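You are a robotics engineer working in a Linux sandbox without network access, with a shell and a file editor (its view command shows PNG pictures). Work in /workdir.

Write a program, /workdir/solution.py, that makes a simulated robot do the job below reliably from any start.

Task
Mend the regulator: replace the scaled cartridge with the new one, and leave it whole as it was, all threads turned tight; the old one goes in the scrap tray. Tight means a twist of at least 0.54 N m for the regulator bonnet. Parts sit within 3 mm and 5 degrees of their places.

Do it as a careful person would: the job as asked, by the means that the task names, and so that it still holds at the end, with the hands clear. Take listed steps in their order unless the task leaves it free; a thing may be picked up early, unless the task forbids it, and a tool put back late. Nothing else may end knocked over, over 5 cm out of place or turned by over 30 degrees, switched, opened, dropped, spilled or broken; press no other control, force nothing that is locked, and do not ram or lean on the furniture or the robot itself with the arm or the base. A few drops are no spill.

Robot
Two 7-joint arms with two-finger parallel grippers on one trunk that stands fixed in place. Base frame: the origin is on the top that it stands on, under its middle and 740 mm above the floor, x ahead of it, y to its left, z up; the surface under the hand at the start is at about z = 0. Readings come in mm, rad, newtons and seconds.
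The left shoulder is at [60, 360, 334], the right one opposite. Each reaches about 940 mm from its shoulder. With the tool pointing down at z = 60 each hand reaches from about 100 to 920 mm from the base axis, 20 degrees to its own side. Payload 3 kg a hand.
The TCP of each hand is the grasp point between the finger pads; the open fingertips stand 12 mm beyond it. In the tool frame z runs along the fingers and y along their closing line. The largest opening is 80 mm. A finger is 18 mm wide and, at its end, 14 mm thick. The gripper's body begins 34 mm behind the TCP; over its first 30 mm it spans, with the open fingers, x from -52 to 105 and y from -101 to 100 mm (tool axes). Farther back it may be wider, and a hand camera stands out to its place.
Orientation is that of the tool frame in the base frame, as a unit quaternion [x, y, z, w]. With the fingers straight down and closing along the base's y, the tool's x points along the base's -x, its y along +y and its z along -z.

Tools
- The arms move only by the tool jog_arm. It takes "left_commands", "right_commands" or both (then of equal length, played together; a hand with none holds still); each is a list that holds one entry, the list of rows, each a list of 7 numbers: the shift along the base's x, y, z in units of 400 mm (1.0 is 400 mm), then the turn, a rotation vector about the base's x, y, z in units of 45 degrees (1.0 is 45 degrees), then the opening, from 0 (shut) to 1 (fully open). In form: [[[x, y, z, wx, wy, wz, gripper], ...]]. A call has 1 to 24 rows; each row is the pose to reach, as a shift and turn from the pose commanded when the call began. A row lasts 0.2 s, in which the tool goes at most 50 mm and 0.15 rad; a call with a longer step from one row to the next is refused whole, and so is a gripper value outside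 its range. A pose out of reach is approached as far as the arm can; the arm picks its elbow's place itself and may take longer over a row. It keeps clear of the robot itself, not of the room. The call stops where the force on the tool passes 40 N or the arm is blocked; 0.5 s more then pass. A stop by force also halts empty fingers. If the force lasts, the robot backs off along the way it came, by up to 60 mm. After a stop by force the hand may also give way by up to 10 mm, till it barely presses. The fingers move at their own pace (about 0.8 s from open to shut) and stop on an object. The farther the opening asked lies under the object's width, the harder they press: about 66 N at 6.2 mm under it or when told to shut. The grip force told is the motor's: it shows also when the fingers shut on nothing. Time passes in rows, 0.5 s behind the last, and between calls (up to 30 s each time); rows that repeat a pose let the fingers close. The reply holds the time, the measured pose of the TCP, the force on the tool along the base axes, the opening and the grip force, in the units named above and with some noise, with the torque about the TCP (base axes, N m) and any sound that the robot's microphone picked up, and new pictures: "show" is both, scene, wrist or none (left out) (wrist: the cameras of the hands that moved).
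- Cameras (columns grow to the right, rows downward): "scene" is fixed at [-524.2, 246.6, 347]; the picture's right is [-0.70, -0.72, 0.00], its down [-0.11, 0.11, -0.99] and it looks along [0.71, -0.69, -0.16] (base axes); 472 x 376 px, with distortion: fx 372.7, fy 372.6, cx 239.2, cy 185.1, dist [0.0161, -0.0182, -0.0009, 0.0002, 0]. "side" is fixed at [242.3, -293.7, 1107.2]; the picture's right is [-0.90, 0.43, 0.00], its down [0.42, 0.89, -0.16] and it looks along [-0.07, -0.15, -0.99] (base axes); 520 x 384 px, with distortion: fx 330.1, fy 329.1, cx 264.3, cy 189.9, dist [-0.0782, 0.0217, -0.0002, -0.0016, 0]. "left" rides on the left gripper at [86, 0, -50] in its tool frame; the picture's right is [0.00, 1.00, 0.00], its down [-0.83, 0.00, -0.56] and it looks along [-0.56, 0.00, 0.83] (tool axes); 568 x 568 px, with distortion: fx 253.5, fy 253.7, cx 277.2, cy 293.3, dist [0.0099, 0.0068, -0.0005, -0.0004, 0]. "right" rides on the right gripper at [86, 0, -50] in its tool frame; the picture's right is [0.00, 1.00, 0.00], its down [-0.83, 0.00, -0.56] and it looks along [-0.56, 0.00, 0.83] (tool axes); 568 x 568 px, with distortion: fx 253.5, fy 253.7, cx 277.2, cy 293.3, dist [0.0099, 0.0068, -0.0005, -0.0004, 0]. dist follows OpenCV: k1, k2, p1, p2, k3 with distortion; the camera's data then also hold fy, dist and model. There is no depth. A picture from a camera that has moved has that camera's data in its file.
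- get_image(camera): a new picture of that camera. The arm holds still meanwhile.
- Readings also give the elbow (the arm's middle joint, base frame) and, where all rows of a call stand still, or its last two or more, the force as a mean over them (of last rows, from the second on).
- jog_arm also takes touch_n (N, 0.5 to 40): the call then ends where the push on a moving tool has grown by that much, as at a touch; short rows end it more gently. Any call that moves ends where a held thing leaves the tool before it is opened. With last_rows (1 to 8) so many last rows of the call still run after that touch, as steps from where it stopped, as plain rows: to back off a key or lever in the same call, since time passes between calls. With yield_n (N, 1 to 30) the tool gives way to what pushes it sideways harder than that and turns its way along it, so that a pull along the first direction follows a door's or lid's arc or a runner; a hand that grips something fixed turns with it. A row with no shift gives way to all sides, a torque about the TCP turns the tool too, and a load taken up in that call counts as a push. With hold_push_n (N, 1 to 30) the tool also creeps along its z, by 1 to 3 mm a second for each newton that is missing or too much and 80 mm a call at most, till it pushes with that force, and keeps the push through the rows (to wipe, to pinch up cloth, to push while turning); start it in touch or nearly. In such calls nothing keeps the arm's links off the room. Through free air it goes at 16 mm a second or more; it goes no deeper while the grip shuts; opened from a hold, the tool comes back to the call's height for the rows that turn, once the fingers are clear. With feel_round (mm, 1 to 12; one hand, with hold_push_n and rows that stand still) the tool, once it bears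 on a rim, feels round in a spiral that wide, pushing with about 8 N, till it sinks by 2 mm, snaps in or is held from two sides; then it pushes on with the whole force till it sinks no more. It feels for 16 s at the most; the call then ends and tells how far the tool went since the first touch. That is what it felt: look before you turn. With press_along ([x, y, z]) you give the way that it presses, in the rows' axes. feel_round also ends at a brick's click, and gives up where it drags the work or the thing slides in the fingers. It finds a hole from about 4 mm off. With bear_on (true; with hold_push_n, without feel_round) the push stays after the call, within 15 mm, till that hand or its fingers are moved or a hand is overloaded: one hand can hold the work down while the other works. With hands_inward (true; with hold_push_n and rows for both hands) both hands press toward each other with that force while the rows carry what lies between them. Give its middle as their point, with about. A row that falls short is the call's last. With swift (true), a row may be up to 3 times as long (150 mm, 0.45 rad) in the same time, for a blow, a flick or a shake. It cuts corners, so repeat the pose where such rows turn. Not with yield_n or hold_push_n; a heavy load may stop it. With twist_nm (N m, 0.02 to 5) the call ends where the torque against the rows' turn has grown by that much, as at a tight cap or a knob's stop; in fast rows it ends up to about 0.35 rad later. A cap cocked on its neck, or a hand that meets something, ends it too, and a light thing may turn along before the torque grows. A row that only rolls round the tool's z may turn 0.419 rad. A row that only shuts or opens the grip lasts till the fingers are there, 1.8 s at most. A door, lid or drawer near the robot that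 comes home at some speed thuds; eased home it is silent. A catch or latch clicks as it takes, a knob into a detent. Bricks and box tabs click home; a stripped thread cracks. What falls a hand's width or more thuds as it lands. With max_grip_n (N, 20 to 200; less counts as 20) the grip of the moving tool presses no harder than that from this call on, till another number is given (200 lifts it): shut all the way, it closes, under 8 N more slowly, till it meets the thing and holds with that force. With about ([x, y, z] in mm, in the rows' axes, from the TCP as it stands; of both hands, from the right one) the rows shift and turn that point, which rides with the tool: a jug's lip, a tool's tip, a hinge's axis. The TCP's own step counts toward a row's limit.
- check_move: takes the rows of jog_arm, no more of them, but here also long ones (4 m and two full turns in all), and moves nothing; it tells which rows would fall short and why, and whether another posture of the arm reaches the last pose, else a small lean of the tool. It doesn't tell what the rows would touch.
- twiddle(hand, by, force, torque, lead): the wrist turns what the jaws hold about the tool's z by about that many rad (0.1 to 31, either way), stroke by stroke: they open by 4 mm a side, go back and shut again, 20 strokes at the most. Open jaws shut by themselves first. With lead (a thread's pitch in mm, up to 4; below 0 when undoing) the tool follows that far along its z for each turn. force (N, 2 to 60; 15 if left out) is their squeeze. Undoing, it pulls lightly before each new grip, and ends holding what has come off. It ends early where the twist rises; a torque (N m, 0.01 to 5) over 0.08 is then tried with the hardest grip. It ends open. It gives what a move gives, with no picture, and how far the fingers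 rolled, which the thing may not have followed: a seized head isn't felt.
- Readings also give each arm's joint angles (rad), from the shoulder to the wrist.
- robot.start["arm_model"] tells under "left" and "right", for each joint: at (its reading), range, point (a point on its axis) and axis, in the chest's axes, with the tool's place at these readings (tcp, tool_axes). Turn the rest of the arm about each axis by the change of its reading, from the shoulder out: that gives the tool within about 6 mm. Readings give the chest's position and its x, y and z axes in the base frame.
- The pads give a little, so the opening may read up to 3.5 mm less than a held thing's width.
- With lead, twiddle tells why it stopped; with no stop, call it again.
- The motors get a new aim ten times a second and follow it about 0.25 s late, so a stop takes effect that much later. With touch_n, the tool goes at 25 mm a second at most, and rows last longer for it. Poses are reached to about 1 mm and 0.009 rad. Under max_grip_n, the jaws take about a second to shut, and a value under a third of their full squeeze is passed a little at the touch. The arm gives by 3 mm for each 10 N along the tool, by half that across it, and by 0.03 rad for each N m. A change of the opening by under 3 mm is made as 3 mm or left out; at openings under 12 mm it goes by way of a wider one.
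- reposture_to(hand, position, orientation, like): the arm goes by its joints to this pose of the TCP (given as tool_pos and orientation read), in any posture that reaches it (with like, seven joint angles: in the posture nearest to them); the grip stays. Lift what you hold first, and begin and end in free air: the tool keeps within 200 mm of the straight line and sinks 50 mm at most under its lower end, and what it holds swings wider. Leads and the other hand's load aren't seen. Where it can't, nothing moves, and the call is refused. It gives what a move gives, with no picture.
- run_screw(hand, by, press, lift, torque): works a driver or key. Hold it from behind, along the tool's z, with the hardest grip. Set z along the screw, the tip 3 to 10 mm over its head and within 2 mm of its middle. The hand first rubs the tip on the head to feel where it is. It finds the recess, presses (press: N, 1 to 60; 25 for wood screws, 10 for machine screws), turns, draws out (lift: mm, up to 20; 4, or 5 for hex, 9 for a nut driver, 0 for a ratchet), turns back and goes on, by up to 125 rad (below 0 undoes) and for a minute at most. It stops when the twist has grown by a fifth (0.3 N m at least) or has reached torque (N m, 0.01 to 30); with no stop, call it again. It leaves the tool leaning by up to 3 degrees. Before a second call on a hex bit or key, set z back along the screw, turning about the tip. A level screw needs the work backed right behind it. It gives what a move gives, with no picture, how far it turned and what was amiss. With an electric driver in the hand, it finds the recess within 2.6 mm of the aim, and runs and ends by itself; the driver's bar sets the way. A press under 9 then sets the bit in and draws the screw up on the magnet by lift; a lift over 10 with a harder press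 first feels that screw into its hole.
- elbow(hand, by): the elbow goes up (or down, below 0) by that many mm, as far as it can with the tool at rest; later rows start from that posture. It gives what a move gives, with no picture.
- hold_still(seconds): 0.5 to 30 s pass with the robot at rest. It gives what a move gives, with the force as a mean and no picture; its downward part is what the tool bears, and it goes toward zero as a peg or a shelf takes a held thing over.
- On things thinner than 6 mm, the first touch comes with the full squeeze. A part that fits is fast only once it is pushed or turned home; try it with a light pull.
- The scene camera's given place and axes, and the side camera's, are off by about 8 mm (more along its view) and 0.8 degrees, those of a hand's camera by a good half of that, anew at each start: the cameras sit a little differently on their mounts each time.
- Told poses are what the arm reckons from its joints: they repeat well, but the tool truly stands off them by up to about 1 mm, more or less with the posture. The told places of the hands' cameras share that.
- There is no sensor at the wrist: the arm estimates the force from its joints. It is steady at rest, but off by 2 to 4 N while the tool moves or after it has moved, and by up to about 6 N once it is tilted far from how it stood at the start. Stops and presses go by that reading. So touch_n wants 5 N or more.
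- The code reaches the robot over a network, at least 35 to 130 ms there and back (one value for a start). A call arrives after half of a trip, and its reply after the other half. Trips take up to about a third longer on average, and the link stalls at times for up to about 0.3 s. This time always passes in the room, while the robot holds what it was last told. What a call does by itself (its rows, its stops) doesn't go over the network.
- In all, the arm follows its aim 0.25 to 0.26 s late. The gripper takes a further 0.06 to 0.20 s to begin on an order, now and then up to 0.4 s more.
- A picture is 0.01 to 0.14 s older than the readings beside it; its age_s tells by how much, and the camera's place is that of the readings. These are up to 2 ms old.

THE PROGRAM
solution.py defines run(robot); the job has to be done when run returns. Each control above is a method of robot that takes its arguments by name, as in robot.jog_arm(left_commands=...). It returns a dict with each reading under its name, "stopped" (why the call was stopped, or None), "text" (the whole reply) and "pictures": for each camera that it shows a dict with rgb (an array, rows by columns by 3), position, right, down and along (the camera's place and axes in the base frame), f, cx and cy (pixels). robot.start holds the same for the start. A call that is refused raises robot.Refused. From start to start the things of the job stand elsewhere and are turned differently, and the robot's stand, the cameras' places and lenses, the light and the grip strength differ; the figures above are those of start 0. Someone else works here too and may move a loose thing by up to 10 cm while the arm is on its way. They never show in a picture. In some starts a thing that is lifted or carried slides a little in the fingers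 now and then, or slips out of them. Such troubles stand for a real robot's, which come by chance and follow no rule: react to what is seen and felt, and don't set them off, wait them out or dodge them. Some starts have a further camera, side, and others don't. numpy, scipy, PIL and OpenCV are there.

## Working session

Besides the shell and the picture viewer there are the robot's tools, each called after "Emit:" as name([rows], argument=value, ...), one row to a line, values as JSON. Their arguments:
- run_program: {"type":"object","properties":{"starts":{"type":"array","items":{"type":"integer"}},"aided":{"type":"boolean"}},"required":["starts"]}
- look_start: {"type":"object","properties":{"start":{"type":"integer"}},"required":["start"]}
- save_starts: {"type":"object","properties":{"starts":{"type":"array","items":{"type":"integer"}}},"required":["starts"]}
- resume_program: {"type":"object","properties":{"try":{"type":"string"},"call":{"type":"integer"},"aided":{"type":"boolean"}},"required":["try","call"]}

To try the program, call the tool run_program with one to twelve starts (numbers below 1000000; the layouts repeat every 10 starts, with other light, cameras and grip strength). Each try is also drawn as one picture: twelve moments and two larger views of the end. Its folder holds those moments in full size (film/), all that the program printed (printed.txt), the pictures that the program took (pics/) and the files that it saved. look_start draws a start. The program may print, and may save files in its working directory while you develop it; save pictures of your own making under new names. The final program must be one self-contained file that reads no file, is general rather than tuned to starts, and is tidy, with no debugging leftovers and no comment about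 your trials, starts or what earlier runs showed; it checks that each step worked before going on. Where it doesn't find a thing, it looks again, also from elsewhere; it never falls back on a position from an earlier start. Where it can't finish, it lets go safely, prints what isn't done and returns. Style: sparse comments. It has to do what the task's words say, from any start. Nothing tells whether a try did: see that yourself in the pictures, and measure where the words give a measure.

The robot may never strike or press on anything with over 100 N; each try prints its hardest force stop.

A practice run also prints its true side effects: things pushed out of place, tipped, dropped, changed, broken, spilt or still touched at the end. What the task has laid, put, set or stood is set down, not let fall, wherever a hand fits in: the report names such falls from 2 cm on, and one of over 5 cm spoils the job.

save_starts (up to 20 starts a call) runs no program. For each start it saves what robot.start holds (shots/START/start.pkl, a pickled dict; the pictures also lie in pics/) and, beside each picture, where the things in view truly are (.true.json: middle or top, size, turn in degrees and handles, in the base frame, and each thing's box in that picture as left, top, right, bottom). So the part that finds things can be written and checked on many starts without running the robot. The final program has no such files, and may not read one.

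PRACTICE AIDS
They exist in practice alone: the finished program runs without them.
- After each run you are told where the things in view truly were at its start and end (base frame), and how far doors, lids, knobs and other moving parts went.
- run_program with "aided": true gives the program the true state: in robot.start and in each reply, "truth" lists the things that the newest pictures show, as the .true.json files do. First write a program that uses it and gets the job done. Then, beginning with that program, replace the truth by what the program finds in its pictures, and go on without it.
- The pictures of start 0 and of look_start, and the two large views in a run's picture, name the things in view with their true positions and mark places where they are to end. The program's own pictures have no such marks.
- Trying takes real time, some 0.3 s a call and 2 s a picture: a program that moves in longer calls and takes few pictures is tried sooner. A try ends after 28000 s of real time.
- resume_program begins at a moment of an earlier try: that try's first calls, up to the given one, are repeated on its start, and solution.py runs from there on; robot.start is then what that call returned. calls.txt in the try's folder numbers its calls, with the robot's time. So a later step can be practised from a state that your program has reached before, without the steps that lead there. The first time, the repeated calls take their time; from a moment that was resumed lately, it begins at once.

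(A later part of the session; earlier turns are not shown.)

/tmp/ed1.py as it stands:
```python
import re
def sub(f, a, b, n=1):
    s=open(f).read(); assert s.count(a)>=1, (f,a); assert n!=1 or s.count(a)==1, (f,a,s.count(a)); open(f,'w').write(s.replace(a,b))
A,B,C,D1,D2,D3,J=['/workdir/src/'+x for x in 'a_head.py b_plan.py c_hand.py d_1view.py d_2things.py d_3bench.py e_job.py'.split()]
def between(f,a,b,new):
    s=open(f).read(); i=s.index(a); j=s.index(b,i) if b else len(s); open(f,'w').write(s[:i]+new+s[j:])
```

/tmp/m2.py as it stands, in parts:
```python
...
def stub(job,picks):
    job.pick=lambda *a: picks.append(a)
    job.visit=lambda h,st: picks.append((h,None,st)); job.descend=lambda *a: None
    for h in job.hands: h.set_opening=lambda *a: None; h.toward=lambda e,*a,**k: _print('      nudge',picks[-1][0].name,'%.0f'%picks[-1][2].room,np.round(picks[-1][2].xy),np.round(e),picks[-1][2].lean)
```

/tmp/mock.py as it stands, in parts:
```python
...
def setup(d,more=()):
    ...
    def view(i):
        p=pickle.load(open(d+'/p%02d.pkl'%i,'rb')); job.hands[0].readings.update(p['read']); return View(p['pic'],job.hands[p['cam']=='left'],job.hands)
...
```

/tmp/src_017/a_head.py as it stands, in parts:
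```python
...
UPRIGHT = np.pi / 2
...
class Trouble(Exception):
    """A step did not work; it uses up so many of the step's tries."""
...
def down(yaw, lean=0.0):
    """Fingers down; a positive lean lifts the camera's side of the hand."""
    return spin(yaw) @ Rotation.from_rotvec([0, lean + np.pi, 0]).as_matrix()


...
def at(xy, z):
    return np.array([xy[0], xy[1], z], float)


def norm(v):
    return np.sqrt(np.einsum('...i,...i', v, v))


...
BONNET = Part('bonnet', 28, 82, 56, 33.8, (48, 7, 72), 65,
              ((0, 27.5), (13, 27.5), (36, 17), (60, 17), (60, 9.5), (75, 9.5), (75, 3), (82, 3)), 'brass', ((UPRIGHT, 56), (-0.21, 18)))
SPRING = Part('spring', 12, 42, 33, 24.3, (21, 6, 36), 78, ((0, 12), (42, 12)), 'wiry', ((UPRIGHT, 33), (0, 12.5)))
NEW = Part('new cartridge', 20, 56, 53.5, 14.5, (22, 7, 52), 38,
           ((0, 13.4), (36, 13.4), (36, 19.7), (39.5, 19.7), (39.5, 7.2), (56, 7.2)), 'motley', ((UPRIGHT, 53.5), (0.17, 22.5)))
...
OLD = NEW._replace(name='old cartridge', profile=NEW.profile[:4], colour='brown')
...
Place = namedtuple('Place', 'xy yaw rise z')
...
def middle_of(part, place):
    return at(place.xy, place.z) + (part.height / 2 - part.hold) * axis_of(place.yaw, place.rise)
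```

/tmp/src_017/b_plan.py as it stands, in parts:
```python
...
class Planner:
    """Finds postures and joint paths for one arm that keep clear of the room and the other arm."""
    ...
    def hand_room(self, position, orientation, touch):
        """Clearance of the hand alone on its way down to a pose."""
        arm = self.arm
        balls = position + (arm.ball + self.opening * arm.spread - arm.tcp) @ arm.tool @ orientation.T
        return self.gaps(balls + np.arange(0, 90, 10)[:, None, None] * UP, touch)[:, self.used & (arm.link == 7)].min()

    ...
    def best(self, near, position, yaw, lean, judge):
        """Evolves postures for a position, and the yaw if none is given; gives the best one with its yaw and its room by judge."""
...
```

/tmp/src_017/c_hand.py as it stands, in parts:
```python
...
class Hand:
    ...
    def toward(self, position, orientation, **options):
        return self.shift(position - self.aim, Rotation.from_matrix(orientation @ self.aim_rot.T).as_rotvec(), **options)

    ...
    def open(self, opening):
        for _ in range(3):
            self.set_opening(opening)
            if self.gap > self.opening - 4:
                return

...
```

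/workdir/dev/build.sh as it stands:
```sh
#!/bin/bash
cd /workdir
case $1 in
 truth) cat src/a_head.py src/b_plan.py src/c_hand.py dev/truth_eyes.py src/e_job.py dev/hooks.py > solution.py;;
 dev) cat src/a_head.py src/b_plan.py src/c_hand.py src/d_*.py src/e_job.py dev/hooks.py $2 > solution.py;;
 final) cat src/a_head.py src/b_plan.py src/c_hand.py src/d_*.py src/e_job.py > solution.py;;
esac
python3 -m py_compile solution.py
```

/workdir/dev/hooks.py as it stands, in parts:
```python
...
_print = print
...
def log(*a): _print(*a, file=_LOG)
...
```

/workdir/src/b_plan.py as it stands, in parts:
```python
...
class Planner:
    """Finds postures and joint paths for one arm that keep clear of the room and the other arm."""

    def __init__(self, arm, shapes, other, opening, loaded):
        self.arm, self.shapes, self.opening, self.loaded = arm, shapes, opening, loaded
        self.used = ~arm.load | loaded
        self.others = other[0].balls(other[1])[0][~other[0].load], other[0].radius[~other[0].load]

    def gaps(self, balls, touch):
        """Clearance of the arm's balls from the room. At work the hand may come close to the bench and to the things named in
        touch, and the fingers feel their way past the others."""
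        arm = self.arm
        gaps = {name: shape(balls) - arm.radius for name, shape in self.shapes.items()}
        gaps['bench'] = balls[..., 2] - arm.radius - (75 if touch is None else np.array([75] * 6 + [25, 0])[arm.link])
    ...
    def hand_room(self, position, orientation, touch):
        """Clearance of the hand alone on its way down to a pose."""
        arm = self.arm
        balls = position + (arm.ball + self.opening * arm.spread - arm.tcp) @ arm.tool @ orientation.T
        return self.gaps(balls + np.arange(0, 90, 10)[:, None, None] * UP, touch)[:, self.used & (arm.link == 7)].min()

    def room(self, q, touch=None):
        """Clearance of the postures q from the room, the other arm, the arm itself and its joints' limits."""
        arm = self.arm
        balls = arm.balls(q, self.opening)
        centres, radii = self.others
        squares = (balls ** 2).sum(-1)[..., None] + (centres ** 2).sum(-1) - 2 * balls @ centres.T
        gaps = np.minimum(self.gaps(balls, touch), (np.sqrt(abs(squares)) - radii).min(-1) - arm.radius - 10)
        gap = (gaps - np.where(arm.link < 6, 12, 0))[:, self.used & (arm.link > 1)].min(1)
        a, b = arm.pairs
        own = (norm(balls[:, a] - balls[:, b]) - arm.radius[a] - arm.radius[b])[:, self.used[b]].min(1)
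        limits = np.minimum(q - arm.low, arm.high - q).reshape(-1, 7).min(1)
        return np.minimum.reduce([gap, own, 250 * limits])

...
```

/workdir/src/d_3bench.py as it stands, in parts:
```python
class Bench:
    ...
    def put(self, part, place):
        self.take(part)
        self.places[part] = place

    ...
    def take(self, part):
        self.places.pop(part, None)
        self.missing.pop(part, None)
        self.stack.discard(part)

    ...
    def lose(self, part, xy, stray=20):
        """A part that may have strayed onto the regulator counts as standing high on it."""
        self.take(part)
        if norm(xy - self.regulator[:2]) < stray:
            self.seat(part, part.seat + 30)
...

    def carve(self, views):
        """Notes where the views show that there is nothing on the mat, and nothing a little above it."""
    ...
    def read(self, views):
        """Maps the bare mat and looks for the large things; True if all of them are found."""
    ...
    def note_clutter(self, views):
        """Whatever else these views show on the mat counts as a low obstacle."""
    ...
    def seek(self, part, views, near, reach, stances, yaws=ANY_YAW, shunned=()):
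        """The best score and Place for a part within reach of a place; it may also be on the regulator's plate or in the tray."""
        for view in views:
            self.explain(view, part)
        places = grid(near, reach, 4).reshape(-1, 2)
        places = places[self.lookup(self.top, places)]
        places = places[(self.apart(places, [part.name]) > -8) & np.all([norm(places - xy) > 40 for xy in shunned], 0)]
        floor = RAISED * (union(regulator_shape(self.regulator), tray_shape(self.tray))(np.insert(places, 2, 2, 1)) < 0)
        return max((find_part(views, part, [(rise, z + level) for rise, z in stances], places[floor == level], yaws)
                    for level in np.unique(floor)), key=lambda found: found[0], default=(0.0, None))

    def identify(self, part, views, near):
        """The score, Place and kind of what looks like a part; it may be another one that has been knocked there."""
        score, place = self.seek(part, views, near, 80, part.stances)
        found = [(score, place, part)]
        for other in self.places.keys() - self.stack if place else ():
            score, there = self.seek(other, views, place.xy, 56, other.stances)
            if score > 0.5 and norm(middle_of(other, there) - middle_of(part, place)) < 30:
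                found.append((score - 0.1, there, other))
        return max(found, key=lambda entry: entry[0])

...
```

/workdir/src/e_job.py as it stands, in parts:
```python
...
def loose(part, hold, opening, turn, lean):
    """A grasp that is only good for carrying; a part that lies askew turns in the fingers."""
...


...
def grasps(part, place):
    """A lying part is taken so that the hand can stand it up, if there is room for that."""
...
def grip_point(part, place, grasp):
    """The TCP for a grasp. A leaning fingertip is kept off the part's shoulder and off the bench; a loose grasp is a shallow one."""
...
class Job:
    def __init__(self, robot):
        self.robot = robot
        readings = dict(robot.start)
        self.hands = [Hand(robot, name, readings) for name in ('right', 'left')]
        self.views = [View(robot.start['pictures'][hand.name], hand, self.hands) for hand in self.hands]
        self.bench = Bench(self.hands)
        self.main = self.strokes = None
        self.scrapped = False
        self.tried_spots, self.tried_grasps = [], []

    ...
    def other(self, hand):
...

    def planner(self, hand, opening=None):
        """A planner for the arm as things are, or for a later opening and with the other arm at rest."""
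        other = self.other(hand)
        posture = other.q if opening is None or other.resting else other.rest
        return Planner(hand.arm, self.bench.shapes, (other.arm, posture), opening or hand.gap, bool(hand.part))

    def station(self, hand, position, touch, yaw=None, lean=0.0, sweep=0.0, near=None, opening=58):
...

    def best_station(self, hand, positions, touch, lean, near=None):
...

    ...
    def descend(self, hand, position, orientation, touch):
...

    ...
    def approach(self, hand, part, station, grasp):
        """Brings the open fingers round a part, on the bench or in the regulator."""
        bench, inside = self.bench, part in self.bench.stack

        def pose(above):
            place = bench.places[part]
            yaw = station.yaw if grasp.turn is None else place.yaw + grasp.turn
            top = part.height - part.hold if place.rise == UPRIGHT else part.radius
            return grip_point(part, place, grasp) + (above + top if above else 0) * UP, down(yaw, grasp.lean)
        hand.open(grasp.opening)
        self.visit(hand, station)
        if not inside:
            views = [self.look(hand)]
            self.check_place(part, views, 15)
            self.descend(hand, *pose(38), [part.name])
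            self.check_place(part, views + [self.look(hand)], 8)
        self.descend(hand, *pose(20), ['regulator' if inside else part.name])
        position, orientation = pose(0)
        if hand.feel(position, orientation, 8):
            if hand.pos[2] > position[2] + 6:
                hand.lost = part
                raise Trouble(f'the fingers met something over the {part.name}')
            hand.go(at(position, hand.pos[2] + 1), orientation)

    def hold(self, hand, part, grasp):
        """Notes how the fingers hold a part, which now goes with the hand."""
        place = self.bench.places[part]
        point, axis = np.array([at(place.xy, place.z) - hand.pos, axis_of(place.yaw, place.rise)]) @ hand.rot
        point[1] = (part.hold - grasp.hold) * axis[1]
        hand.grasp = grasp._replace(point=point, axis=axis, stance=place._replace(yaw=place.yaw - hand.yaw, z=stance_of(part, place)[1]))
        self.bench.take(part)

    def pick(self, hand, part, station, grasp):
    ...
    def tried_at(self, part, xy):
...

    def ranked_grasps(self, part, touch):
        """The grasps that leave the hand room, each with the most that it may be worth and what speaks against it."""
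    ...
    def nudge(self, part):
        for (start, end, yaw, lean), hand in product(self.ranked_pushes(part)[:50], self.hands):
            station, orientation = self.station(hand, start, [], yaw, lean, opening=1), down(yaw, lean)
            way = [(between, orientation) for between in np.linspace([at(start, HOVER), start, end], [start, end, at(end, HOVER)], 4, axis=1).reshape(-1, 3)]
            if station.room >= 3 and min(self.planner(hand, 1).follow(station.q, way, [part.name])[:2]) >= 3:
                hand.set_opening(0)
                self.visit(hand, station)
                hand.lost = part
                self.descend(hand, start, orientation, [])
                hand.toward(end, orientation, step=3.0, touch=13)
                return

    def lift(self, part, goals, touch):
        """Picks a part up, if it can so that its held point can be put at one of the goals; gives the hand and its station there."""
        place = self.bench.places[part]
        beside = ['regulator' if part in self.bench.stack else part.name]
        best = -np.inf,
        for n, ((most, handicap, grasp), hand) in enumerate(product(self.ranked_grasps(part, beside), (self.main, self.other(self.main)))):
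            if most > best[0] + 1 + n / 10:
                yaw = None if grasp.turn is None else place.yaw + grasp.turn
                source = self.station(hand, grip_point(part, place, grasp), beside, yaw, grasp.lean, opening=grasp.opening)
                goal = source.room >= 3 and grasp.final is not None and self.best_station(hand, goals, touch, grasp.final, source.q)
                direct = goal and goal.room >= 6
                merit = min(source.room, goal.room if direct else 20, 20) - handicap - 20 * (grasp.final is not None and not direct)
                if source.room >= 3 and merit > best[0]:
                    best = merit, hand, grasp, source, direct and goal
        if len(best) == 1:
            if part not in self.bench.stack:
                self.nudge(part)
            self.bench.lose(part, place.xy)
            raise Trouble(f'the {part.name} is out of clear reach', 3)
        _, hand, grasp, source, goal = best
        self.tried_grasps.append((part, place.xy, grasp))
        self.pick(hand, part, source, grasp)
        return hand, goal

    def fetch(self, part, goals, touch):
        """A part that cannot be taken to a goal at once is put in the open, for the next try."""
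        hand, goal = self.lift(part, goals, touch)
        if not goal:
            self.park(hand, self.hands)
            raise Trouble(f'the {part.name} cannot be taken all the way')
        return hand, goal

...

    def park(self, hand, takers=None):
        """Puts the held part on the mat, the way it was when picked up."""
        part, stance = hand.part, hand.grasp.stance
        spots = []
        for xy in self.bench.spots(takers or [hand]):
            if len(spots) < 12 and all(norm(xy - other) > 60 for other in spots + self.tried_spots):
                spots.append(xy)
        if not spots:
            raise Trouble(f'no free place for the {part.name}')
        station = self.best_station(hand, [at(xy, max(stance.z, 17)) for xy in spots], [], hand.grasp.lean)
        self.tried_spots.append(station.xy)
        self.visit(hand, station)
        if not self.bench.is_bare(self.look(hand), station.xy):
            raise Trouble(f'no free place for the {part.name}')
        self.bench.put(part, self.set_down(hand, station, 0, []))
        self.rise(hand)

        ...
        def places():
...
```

```bash
cd /workdir; cat > /tmp/m6.py <<'EOF'
exec(open('/tmp/m2.py').read())
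for run in ('015_start48','015_start47','015_start46','015_start45','015_start43','015_start42','015_start41','015_start40'):
  job=setup(run,(8,9,10)); b=job.bench; _print(run)
  for part in (SPRING,NEW,BONNET):
    place=Place(np.array([260.,60]),0.3,*part.stances[1]); out=part.name[:6]
    for g in grasps(part,place)[:5]:
        pl=job.planner(job.main,g.opening); pl.shapes={}
        out+=' | %.0f l%.1f f%.2f %s'%(pl.hand_room(grip_point(part,place,g),down(place.yaw+g.turn,g.lean),[]),g.lean,g.final,[int(max(-99,job.station(h,at(b.regulator,part.seat+part.hold),['regulator'],lean=g.final).room)) for h in job.hands])
    _print(out,flush=True)
EOF
python3 /tmp/m6.py 2>&1 | tail -40; cat /tmp/mock.py
```

```text
015_start48
spring | 89 l-0.3 f1.27 [56, 44] | 70 l0.7 f-0.87 [75, 65] | 117 l0.5 f-1.07 [64, 43] | 192 l0.0 f1.57 [32, 13] | 192 l0.0 f-1.57 [0, 0]
new ca | 115 l-0.3 f1.10 [49, 39] | 94 l0.7 f-0.70 [73, 75] | 141 l0.5 f-0.90 [63, 62] | 226 l0.0 f1.40 [22, 22] | 226 l0.0 f-1.40 [-23, -22]
bonnet | 96 l-0.3 f1.48 [56, 28] | 73 l0.7 f-1.08 [65, 48] | 121 l0.5 f-1.28 [51, 34] | 208 l0.0 f1.78 [-4, -4] | 208 l0.0 f-1.78 [-48, -48]
015_start47
spring | 89 l-0.3 f1.27 [42, 46] | 70 l0.7 f-0.87 [36, 42] | 117 l0.5 f-1.07 [36, 42] | 192 l0.0 f1.57 [29, 31] | 192 l0.0 f-1.57 [5, 5]
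new ca | 115 l-0.3 f1.10 [47, 48] | 94 l0.7 f-0.70 [35, 41] | 141 l0.5 f-0.90 [33, 40] | 226 l0.0 f1.40 [30, 30] | 226 l0.0 f-1.40 [-23, -23]
bonnet | 96 l-0.3 f1.48 [34, 41] | 73 l0.7 f-1.08 [37, 43] | 121 l0.5 f-1.28 [40, 44] | 208 l0.0 f1.78 [-4, -4] | 208 l0.0 f-1.78 [-48, -48]
015_start46
spring | 89 l-0.3 f1.27 [35, 56] | 70 l0.7 f-0.87 [55, 68] | 117 l0.5 f-1.07 [45, 53] | 192 l0.0 f1.57 [25, 25] | 192 l0.0 f-1.57 [0, 0]
new ca | 115 l-0.3 f1.10 [35, 41] | 94 l0.7 f-0.70 [48, 59] | 141 l0.5 f-0.90 [38, 47] | 226 l0.0 f1.40 [16, 16] | 226 l0.0 f-1.40 [-23, -23]
bonnet | 96 l-0.3 f1.48 [49, 49] | 73 l0.7 f-1.08 [53, 61] | 121 l0.5 f-1.28 [43, 47] | 208 l0.0 f1.78 [-4, -4] | 208 l0.0 f-1.78 [-48, -48]
015_start45
spring | 89 l-0.3 f1.27 [59, 61] | 70 l0.7 f-0.87 [51, 51] | 117 l0.5 f-1.07 [38, 42] | 192 l0.0 f1.57 [27, 27] | 192 l0.0 f-1.57 [4, 4]
new ca | 115 l-0.3 f1.10 [67, 72] | 94 l0.7 f-0.70 [49, 46] | 141 l0.5 f-0.90 [42, 42] | 226 l0.0 f1.40 [31, 17] | 226 l0.0 f-1.40 [-23, -23]
bonnet | 96 l-0.3 f1.48 [35, 34] | 73 l0.7 f-1.08 [45, 44] | 121 l0.5 f-1.28 [50, 32] | 208 l0.0 f1.78 [-4, -4] | 208 l0.0 f-1.78 [-48, -48]
015_start43
spring | 89 l-0.3 f1.27 [70, 69] | 70 l0.7 f-0.87 [88, 88] | 117 l0.5 f-1.07 [69, 69] | 192 l0.0 f1.57 [25, 24] | 192 l0.0 f-1.57 [0, 2]
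new ca | 115 l-0.3 f1.10 [71, 70] | 94 l0.7 f-0.70 [88, 88] | 141 l0.5 f-0.90 [81, 82] | 226 l0.0 f1.40 [21, 17] | 226 l0.0 f-1.40 [-23, -23]
bonnet | 96 l-0.3 f1.48 [56, 54] | 73 l0.7 f-1.08 [68, 68] | 121 l0.5 f-1.28 [51, 49] | 208 l0.0 f1.78 [-4, -4] | 208 l0.0 f-1.78 [-48, -48]
015_start42
spring | 89 l-0.3 f1.27 [53, 52] | 70 l0.7 f-0.87 [55, 63] | 117 l0.5 f-1.07 [48, 26] | 192 l0.0 f1.57 [25, 25] | 192 l0.0 f-1.57 [0, 2]
new ca | 115 l-0.3 f1.10 [48, 55] | 94 l0.7 f-0.70 [53, 70] | 141 l0.5 f-0.90 [44, 41] | 226 l0.0 f1.40 [16, 22] | 226 l0.0 f-1.40 [-23, -23]
bonnet | 96 l-0.3 f1.48 [50, 38] | 73 l0.7 f-1.08 [52, 33] | 121 l0.5 f-1.28 [35, 38] | 208 l0.0 f1.78 [-4, -4] | 208 l0.0 f-1.78 [-48, -48]
015_start41
spring | 89 l-0.3 f1.27 [72, 43] | 70 l0.7 f-0.87 [88, 79] | 117 l0.5 f-1.07 [69, 41] | 192 l0.0 f1.57 [29, 16] | 192 l0.0 f-1.57 [4, 4]
new ca | 115 l-0.3 f1.10 [72, 39] | 94 l0.7 f-0.70 [73, 73] | 141 l0.5 f-0.90 [82, 63] | 226 l0.0 f1.40 [18, 16] | 226 l0.0 f-1.40 [-23, -23]
bonnet | 96 l-0.3 f1.48 [36, 31] | 73 l0.7 f-1.08 [68, 49] | 121 l0.5 f-1.28 [51, 27] | 208 l0.0 f1.78 [-4, -4] | 208 l0.0 f-1.78 [-48, -48]
015_start40
spring | 89 l-0.3 f1.27 [56, 45] | 70 l0.7 f-0.87 [59, 57] | 117 l0.5 f-1.07 [53, 45] | 192 l0.0 f1.57 [22, 10] | 192 l0.0 f-1.57 [0, 0]
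new ca | 115 l-0.3 f1.10 [47, 49] | 94 l0.7 f-0.70 [57, 59] | 141 l0.5 f-0.90 [50, 51] | 226 l0.0 f1.40 [16, 23] | 226 l0.0 f-1.40 [-23, -23]
bonnet | 96 l-0.3 f1.48 [37, 28] | 73 l0.7 f-1.08 [55, 47] | 121 l0.5 f-1.28 [42, 34] | 208 l0.0 f1.78 [-4, -4] | 208 l0.0 f-1.78 [-48, -48]
# smoke test: replays the survey of an old run, then plans grasps of lying parts
import sys, os, glob, pickle, numpy as np
os.chdir('/tmp'); os.makedirs('mk',exist_ok=True); os.chdir('mk')
exec(open('/workdir/solution.py').read())
import time
def setup(d,more=()):
    d='/workdir/runs/'+d
    start=pickle.load(open(d+'/p00.pkl','rb'))
    class R:
        Refused=KeyError
        def __init__(s): s.start=start
    job=Job(R())
    def view(i):
        p=pickle.load(open(d+'/p%02d.pkl'%i,'rb')); job.hands[0].readings.update(p['read']); return View(p['pic'],job.hands[p['cam']=='left'],job.hands)
    job.views+=[view(i) for i in range(1,5)]
    for h in job.hands: h.rest=h.q
    SPY.append(type('S',(),{'n':0}))
    job.survey(); st,job.main=job.choose_main()
    job.pick=lambda *a: _print('   pick',a[0].name,'%.0f'%a[2].room,a[3][:6]); job.park=lambda *a: None
    for p in (BONNET,SPRING,OLD): job.bench.take(p)
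    job.bench.note_clutter([view(i) for i in more])
    return job
def test(job,part,xy,yaw):
    t=time.time(); job.bench.put(part,Place(np.array(xy,float),yaw,*part.stances[1]))
    try: r=job.fetch(part,at(job.bench.regulator,part.seat+part.hold)[None],['regulator'])[1].room
    except Trouble as e: r=e
    _print(part.name,xy,yaw,r,'%.1fs'%(time.time()-t)); job.bench.take(part)
if __name__=='__main__':
    job=setup('014_start54',(12,13,14)); test(job,NEW,(388.5,-422),3.27)
    job=setup('014_start43',(14,15,16)); test(job,SPRING,(475,218),0); test(job,SPRING,(451,218),np.pi); test(job,OLD,(478,80),0.2)
    test(job,SPRING,(331,120),1.57); test(job,SPRING,(271,150),1.0); test(job,NEW,(335,140),1.57);  test(job,NEW,(365,50),1.57); test(job,BONNET,(380,50),1.57)
    job=setup('014_start59',(12,13,14)); test(job,NEW,(310,-388),0.25)
```

```bash
cd /workdir; cat > /tmp/p6.py <<'EOF'
exec(open('/tmp/ed1.py').read())
sub(J,"""        station = self.best_station(hand, [at(xy, max(stance.z, 17)) for xy in spots], [], hand.grasp.lean)
""","""        positions = [at(xy, max(stance.z, 17)) for xy in spots]
        station = stance.rise != UPRIGHT and self.lay_ready(hand, positions) or self.best_station(hand, positions, [], hand.grasp.lean)
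""")
sub(J,"    def park(self, hand, takers=None):",'''    def lay_ready(self, hand, positions):
        """A station at which a lying part is put down so that the next grasp has room to stand it up."""
        stance = hand.grasp.stance
        for position, grasp, taker in product(positions, grasps(hand.part, stance)[:3], self.hands):
            source = self.station(taker, position, [], lean=grasp.lean)
            if source.room > 18:
                station = self.station(hand, position, [], source.yaw - grasp.turn - stance.yaw, hand.grasp.lean)
                if station.room > 10:
                    return station
        return None

    def park(self, hand, takers=None):''')
sub('/tmp/mock.py',"job.bench.note_clutter([view(i) for i in more])","job.bench.carve([view(i) for i in more])")
EOF
python3 /tmp/p6.py; dev/build.sh dev; cat > /tmp/m7.py <<'EOF'
exec(open('/tmp/m2.py').read())
import sys
SL=[0]
_room,_hr=Planner.room,Planner.hand_room
_g=Planner.gaps
def room(s,q,touch=None):
    arm=s.arm
    return np.minimum(_room(s,q,touch)+SL[0],250*np.minimum(q-arm.low,arm.high-q).reshape(-1,7).min(1))
Planner.room=room; Planner.hand_room=lambda s,*a: _hr(s,*a)+SL[0]
cases=[('102',OLD,(374,-198),np.radians(41),{}),('108',BONNET,(157,-235),1.05,{}),('109',OLD,(16,-64),np.radians(-101),{}),('111',SPRING,(435,-96),np.radians(94),{BONNET:(430,-137)}),('101',OLD,(462,-185),np.radians(63),{})]
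for s,part,xy,yaw,others in cases[int(sys.argv[1])::2]:
    job=setup('017_start'+s,(8,9,10)); b=job.bench; picks=[]; stub(job,picks)
    L=[l for l in open('/workdir/runs/017_start%s/log.txt'%s)]
    k=max(i for i,l in enumerate(L) if 'FIND '+part.name in l)
    F=[l for l in L[:k] if 'find_part '+part.name in l][-2:]; l=max(F,key=lambda l:float(l.split(part.name)[1].split()[0]))
    v=np.array(l[l.index('[')+1:l.index(']')].split(),float)
    for p,q in others.items(): b.put(p,Place(np.array(q,float),0,UPRIGHT,p.hold))
    for SL[0] in (0,6,12,18):
        job.tried_grasps=[]; b.put(part,Place(v[:2],v[2],*part.stances[1])); t=time.time(); n=len(picks)
        goals=[at(b.tray,22)] if part is OLD else [at(b.regulator,part.seat+part.hold)]
        G=job.ranked_grasps(part,[part.name])
        try: job.lift(part,goals,['tray' if part is OLD else 'regulator']); r='ok %.0f %s'%(picks[-1][2].room,np.round(picks[-1][3][:1]+picks[-1][3][2:5],1))
        except Trouble as e: r='NO' if len(picks)==n else 'nudge'
        _print(s,part.name,v,'slack',SL[0],len(G),r,'%.0fs'%(time.time()-t),flush=True)
EOF
export OMP_NUM_THREADS=1 OPENBLAS_NUM_THREADS=1; python3 /tmp/m7.py 0 > /tmp/o0 2>&1 & python3 /tmp/m7.py 1 > /tmp/o1 2>&1; wait; cat /tmp/o0 /tmp/o1
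```

```text
102 old cartridge [ 394.92 -212.06    5.63    0.17] slack 0 0 NO 2s
102 old cartridge [ 394.92 -212.06    5.63    0.17] slack 6 0 NO 2s
102 old cartridge [ 394.92 -212.06    5.63    0.17] slack 12 9 ok 8 [ 7.  51.9  0.4  0.2] 4s
102 old cartridge [ 394.92 -212.06    5.63    0.17] slack 18 29 ok 14 [ 7.  51.9  0.4  0.2] 4s
109 old cartridge [ -5.2  -75.2    3.6    0.17] slack 0 6 NO 14s
109 old cartridge [ -5.2  -75.2    3.6    0.17] slack 6 11 ok 7 [28.  70.   4.7 -0.6] 14s
109 old cartridge [ -5.2  -75.2    3.6    0.17] slack 12 23 ok 7 [28.  70.   4.7 -0.5] 12s
109 old cartridge [ -5.2  -75.2    3.6    0.17] slack 18 37 ok 13 [28.  70.   4.7 -0.5] 12s
101 old cartridge [ 477.93 -204.05    5.56    0.17] slack 0 20 ok 9 [28.  80.   1.2 -0.5] 7s
101 old cartridge [ 477.93 -204.05    5.56    0.17] slack 6 37 ok 15 [28.  80.   1.2 -0.5] 7s
101 old cartridge [ 477.93 -204.05    5.56    0.17] slack 12 52 ok 20 [28.  80.   1.2 -0.3] 5s
101 old cartridge [ 477.93 -204.05    5.56    0.17] slack 18 66 ok 25 [28.  80.   1.2 -0.2] 10s
108 bonnet [ 158.03 -233.88    1.05   -0.21] slack 0 9 ok 4 [ 7.  69.   3.1 -0.4] 4s
108 bonnet [ 158.03 -233.88    1.05   -0.21] slack 6 19 ok 10 [ 7.  69.   3.1 -0.4] 4s
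108 bonnet [ 158.03 -233.88    1.05   -0.21] slack 12 49 ok 16 [ 7.  69.   3.1 -0.4] 4s
108 bonnet [ 158.03 -233.88    1.05   -0.21] slack 18 76 ok 22 [ 7.  69.   3.1 -0.4] 4s
111 spring [422.92 -95.93   3.14   0.  ] slack 0 0 NO 3s
111 spring [422.92 -95.93   3.14   0.  ] slack 6 2 ok 4 [36.  48.8 -0.4  0.5] 2s
111 spring [422.92 -95.93   3.14   0.  ] slack 12 6 ok 10 [36.  48.8 -0.4  0.5] 4s
111 spring [422.92 -95.93   3.14   0.  ] slack 18 33 ok 16 [36.  48.8 -0.4  0.5] 3s
```

```bash
cd /workdir; cat > /tmp/p7.py <<'EOF'
exec(open('/tmp/ed1.py').read())
sub(B,'''    """Finds postures and joint paths for one arm that keep clear of the room and the other arm."""

    def __init__(self, arm, shapes, other, opening, loaded):
        self.arm, self.shapes, self.opening, self.loaded = arm, shapes, opening, loaded
''','''    """Finds postures and joint paths for one arm that keep clear of the room and the other arm; slack cuts the margins."""

    def __init__(self, arm, shapes, other, opening, loaded, slack):
        self.arm, self.shapes, self.opening, self.loaded, self.slack = arm, shapes, opening, loaded, slack
''')
sub(B,"touch)[:, self.used & (arm.link == 7)].min()\n","touch)[:, self.used & (arm.link == 7)].min() + self.slack\n")
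sub(B,"np.minimum.reduce([gap, own, 250 * limits])","np.minimum(np.minimum(gap, own) + self.slack, 250 * limits)")
sub(J,"opening or hand.gap, bool(hand.part))","opening or hand.gap, bool(hand.part), self.slack)")
sub(J,"        self.scrapped = False\n","        self.scrapped, self.slack = False, 0\n")
sub(J,"""                hand.toward(end, orientation, step=3.0, touch=13)
                return
""","""                hand.toward(end, orientation, step=3.0, touch=13)
                return True
        return False
""")
sub(J,"""                hand.lost = part
                self.descend(hand, start""","""                hand.lost = part
                self.tried_grasps.append((part, self.bench.places[part].xy, ()))
                self.descend(hand, start""")
between(J,"    def lift(self, part, goals, touch):","        place = self.bench.places[part]\n        beside",'''    def choose_grasp(self, part, goals, touch):
        """A hand, a grasp and its station, and a station at one of the goals if the part's held point can be put there."""
''')
between(J,"        if len(best) == 1:","    def fetch(",'''        return best[1:]

    def lift(self, part, goals, touch):
        """Picks a part up; gives the hand and its station at a goal. A part that defies the fingers is pushed for the next try."""
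        xy, on_bench = self.bench.places[part].xy, part not in self.bench.stack
        stubborn = len(self.tried_at(part, xy)) % 4 == 3
        try:
            for self.slack in (0, 6, 12):
                choice = self.choose_grasp(part, goals, touch)
                if on_bench and (stubborn or not choice) and self.nudge(part):
                    break
                if choice:
                    hand, grasp, source, goal = choice
                    self.tried_grasps.append((part, xy, grasp))
                    self.pick(hand, part, source, grasp)
                    return hand, goal
        finally:
            self.slack = 0
        self.bench.lose(part, xy)
        raise Trouble(f'the {part.name} is out of clear reach', 3)

''')
between(D3,"        for other in self.places.keys() - self.stack if place else ():","        return max(found, key=lambda entry",'''        for other, was in self.places.items():
            if place and other not in self.stack and other.radius >= part.radius:
                stayed, _ = self.seek(other, views, was.xy, 8, other.stances)
                score, there = self.seek(other, views, place.xy, 56, other.stances)
                if score > max(stayed, 0.5) and norm(middle_of(other, there) - middle_of(part, place)) < 30:
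                    found.append((score - 0.1, there, other))
''')
EOF
python3 /tmp/p7.py; dev/build.sh dev; sed -i 's/^SL=\[0\]/SL=[0]\nif 0:/; /^_room,_hr/,/^Planner.room=room/s/^/    /; s/(0,6,12,18)/(0,)/' /tmp/m7.py; cat >> /tmp/m7.py <<'EOF'
    if part is not OLD:
        h=job.hands[1]; b.take(part)
        for yaw in (0,1,2):
            g=loose(part,part.height/2,50,yaw,0.0)._replace(stance=Place(xy,yaw,*part.stances[1])); h.part,h.grasp=part,g
            spots=[]
            for q in b.spots(job.hands):
                if len(spots)<12 and all(norm(q-o)>60 for o in spots): spots.append(q)
            t=time.time(); st=job.lay_ready(h,[at(q,17) for q in spots]); h.part=None
            b.put(part,Place(st.xy,st.yaw+yaw,*part.stances[1])); t=time.time()-t
            c=job.choose_grasp(part,goals,['regulator']); b.take(part)
            _print('   lay',st.xy,'%.0f %.0fs'%(st.room,t),c[0].name,c[1][3:6],c[2].room,c[3] and c[3].room)
EOF
export OMP_NUM_THREADS=1 OPENBLAS_NUM_THREADS=1; python3 /tmp/m7.py 0 > /tmp/o0 2>&1 & python3 /tmp/m7.py 1 > /tmp/o1 2>&1; wait; cat /tmp/o0 /tmp/o1
```

```text
102 old cartridge [ 394.92 -212.06    5.63    0.17] slack 0 0 ok 8 [ 7.  51.9  0.4  0.2] 6s
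109 old cartridge [ -5.2  -75.2    3.6    0.17] slack 0 6 ok 7 [28.  70.   4.7 -0.6] 29s
101 old cartridge [ 477.93 -204.05    5.56    0.17] slack 0 20 ok 9 [28.  80.   1.2 -0.5] 6s
108 bonnet [ 158.03 -233.88    1.05   -0.21] slack 0 9 ok 4 [ 7.  69.   3.1 -0.4] 4s
   lay [224.  -8.] 14 1s left (3.141592653589793, -0.3, 1.4807963267948965) 33.614533006151134 28.4661967243119
   lay [224.  -8.] 17 4s left (3.141592653589793, -0.3, 1.4807963267948965) 32.91887801633361 28.223571033859415
   lay [224.  -8.] 17 2s left (3.141592653589793, -0.3, 1.4807963267948965) 23.588779747453252 28.59038814440214
111 spring [422.92 -95.93   3.14   0.  ] slack 0 0 ok 4 [36.  48.8 -0.4  0.5] 5s
   lay [400. 248.] 37 2s left (3.141592653589793, -0.3, 1.2707963267948965) 76.79070976296236 46.326064795774386
   lay [400. 248.] 38 2s left (3.141592653589793, -0.3, 1.2707963267948965) 76.791244693088 46.34284958751559
   lay [400. 248.] 38 1s left (3.141592653589793, -0.3, 1.2707963267948965) 76.79089938442303 46.33696209892622
```

```bash
cd /workdir; dev/build.sh dev dev/drop.py; rm -rf /tmp/src_018; cp -r src /tmp/src_018; rm -f runs/00*/p*.pkl runs/01[012]_*/p[1-9]*.pkl; (setsid nohup bash -c 'for i in $(seq 1 4000); do echo $(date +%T) $(free -m | awk "/Mem/{print \$7}"); sleep 3; done' > /tmp/memlog 2>&1 &)
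```

```text
(no output)
```

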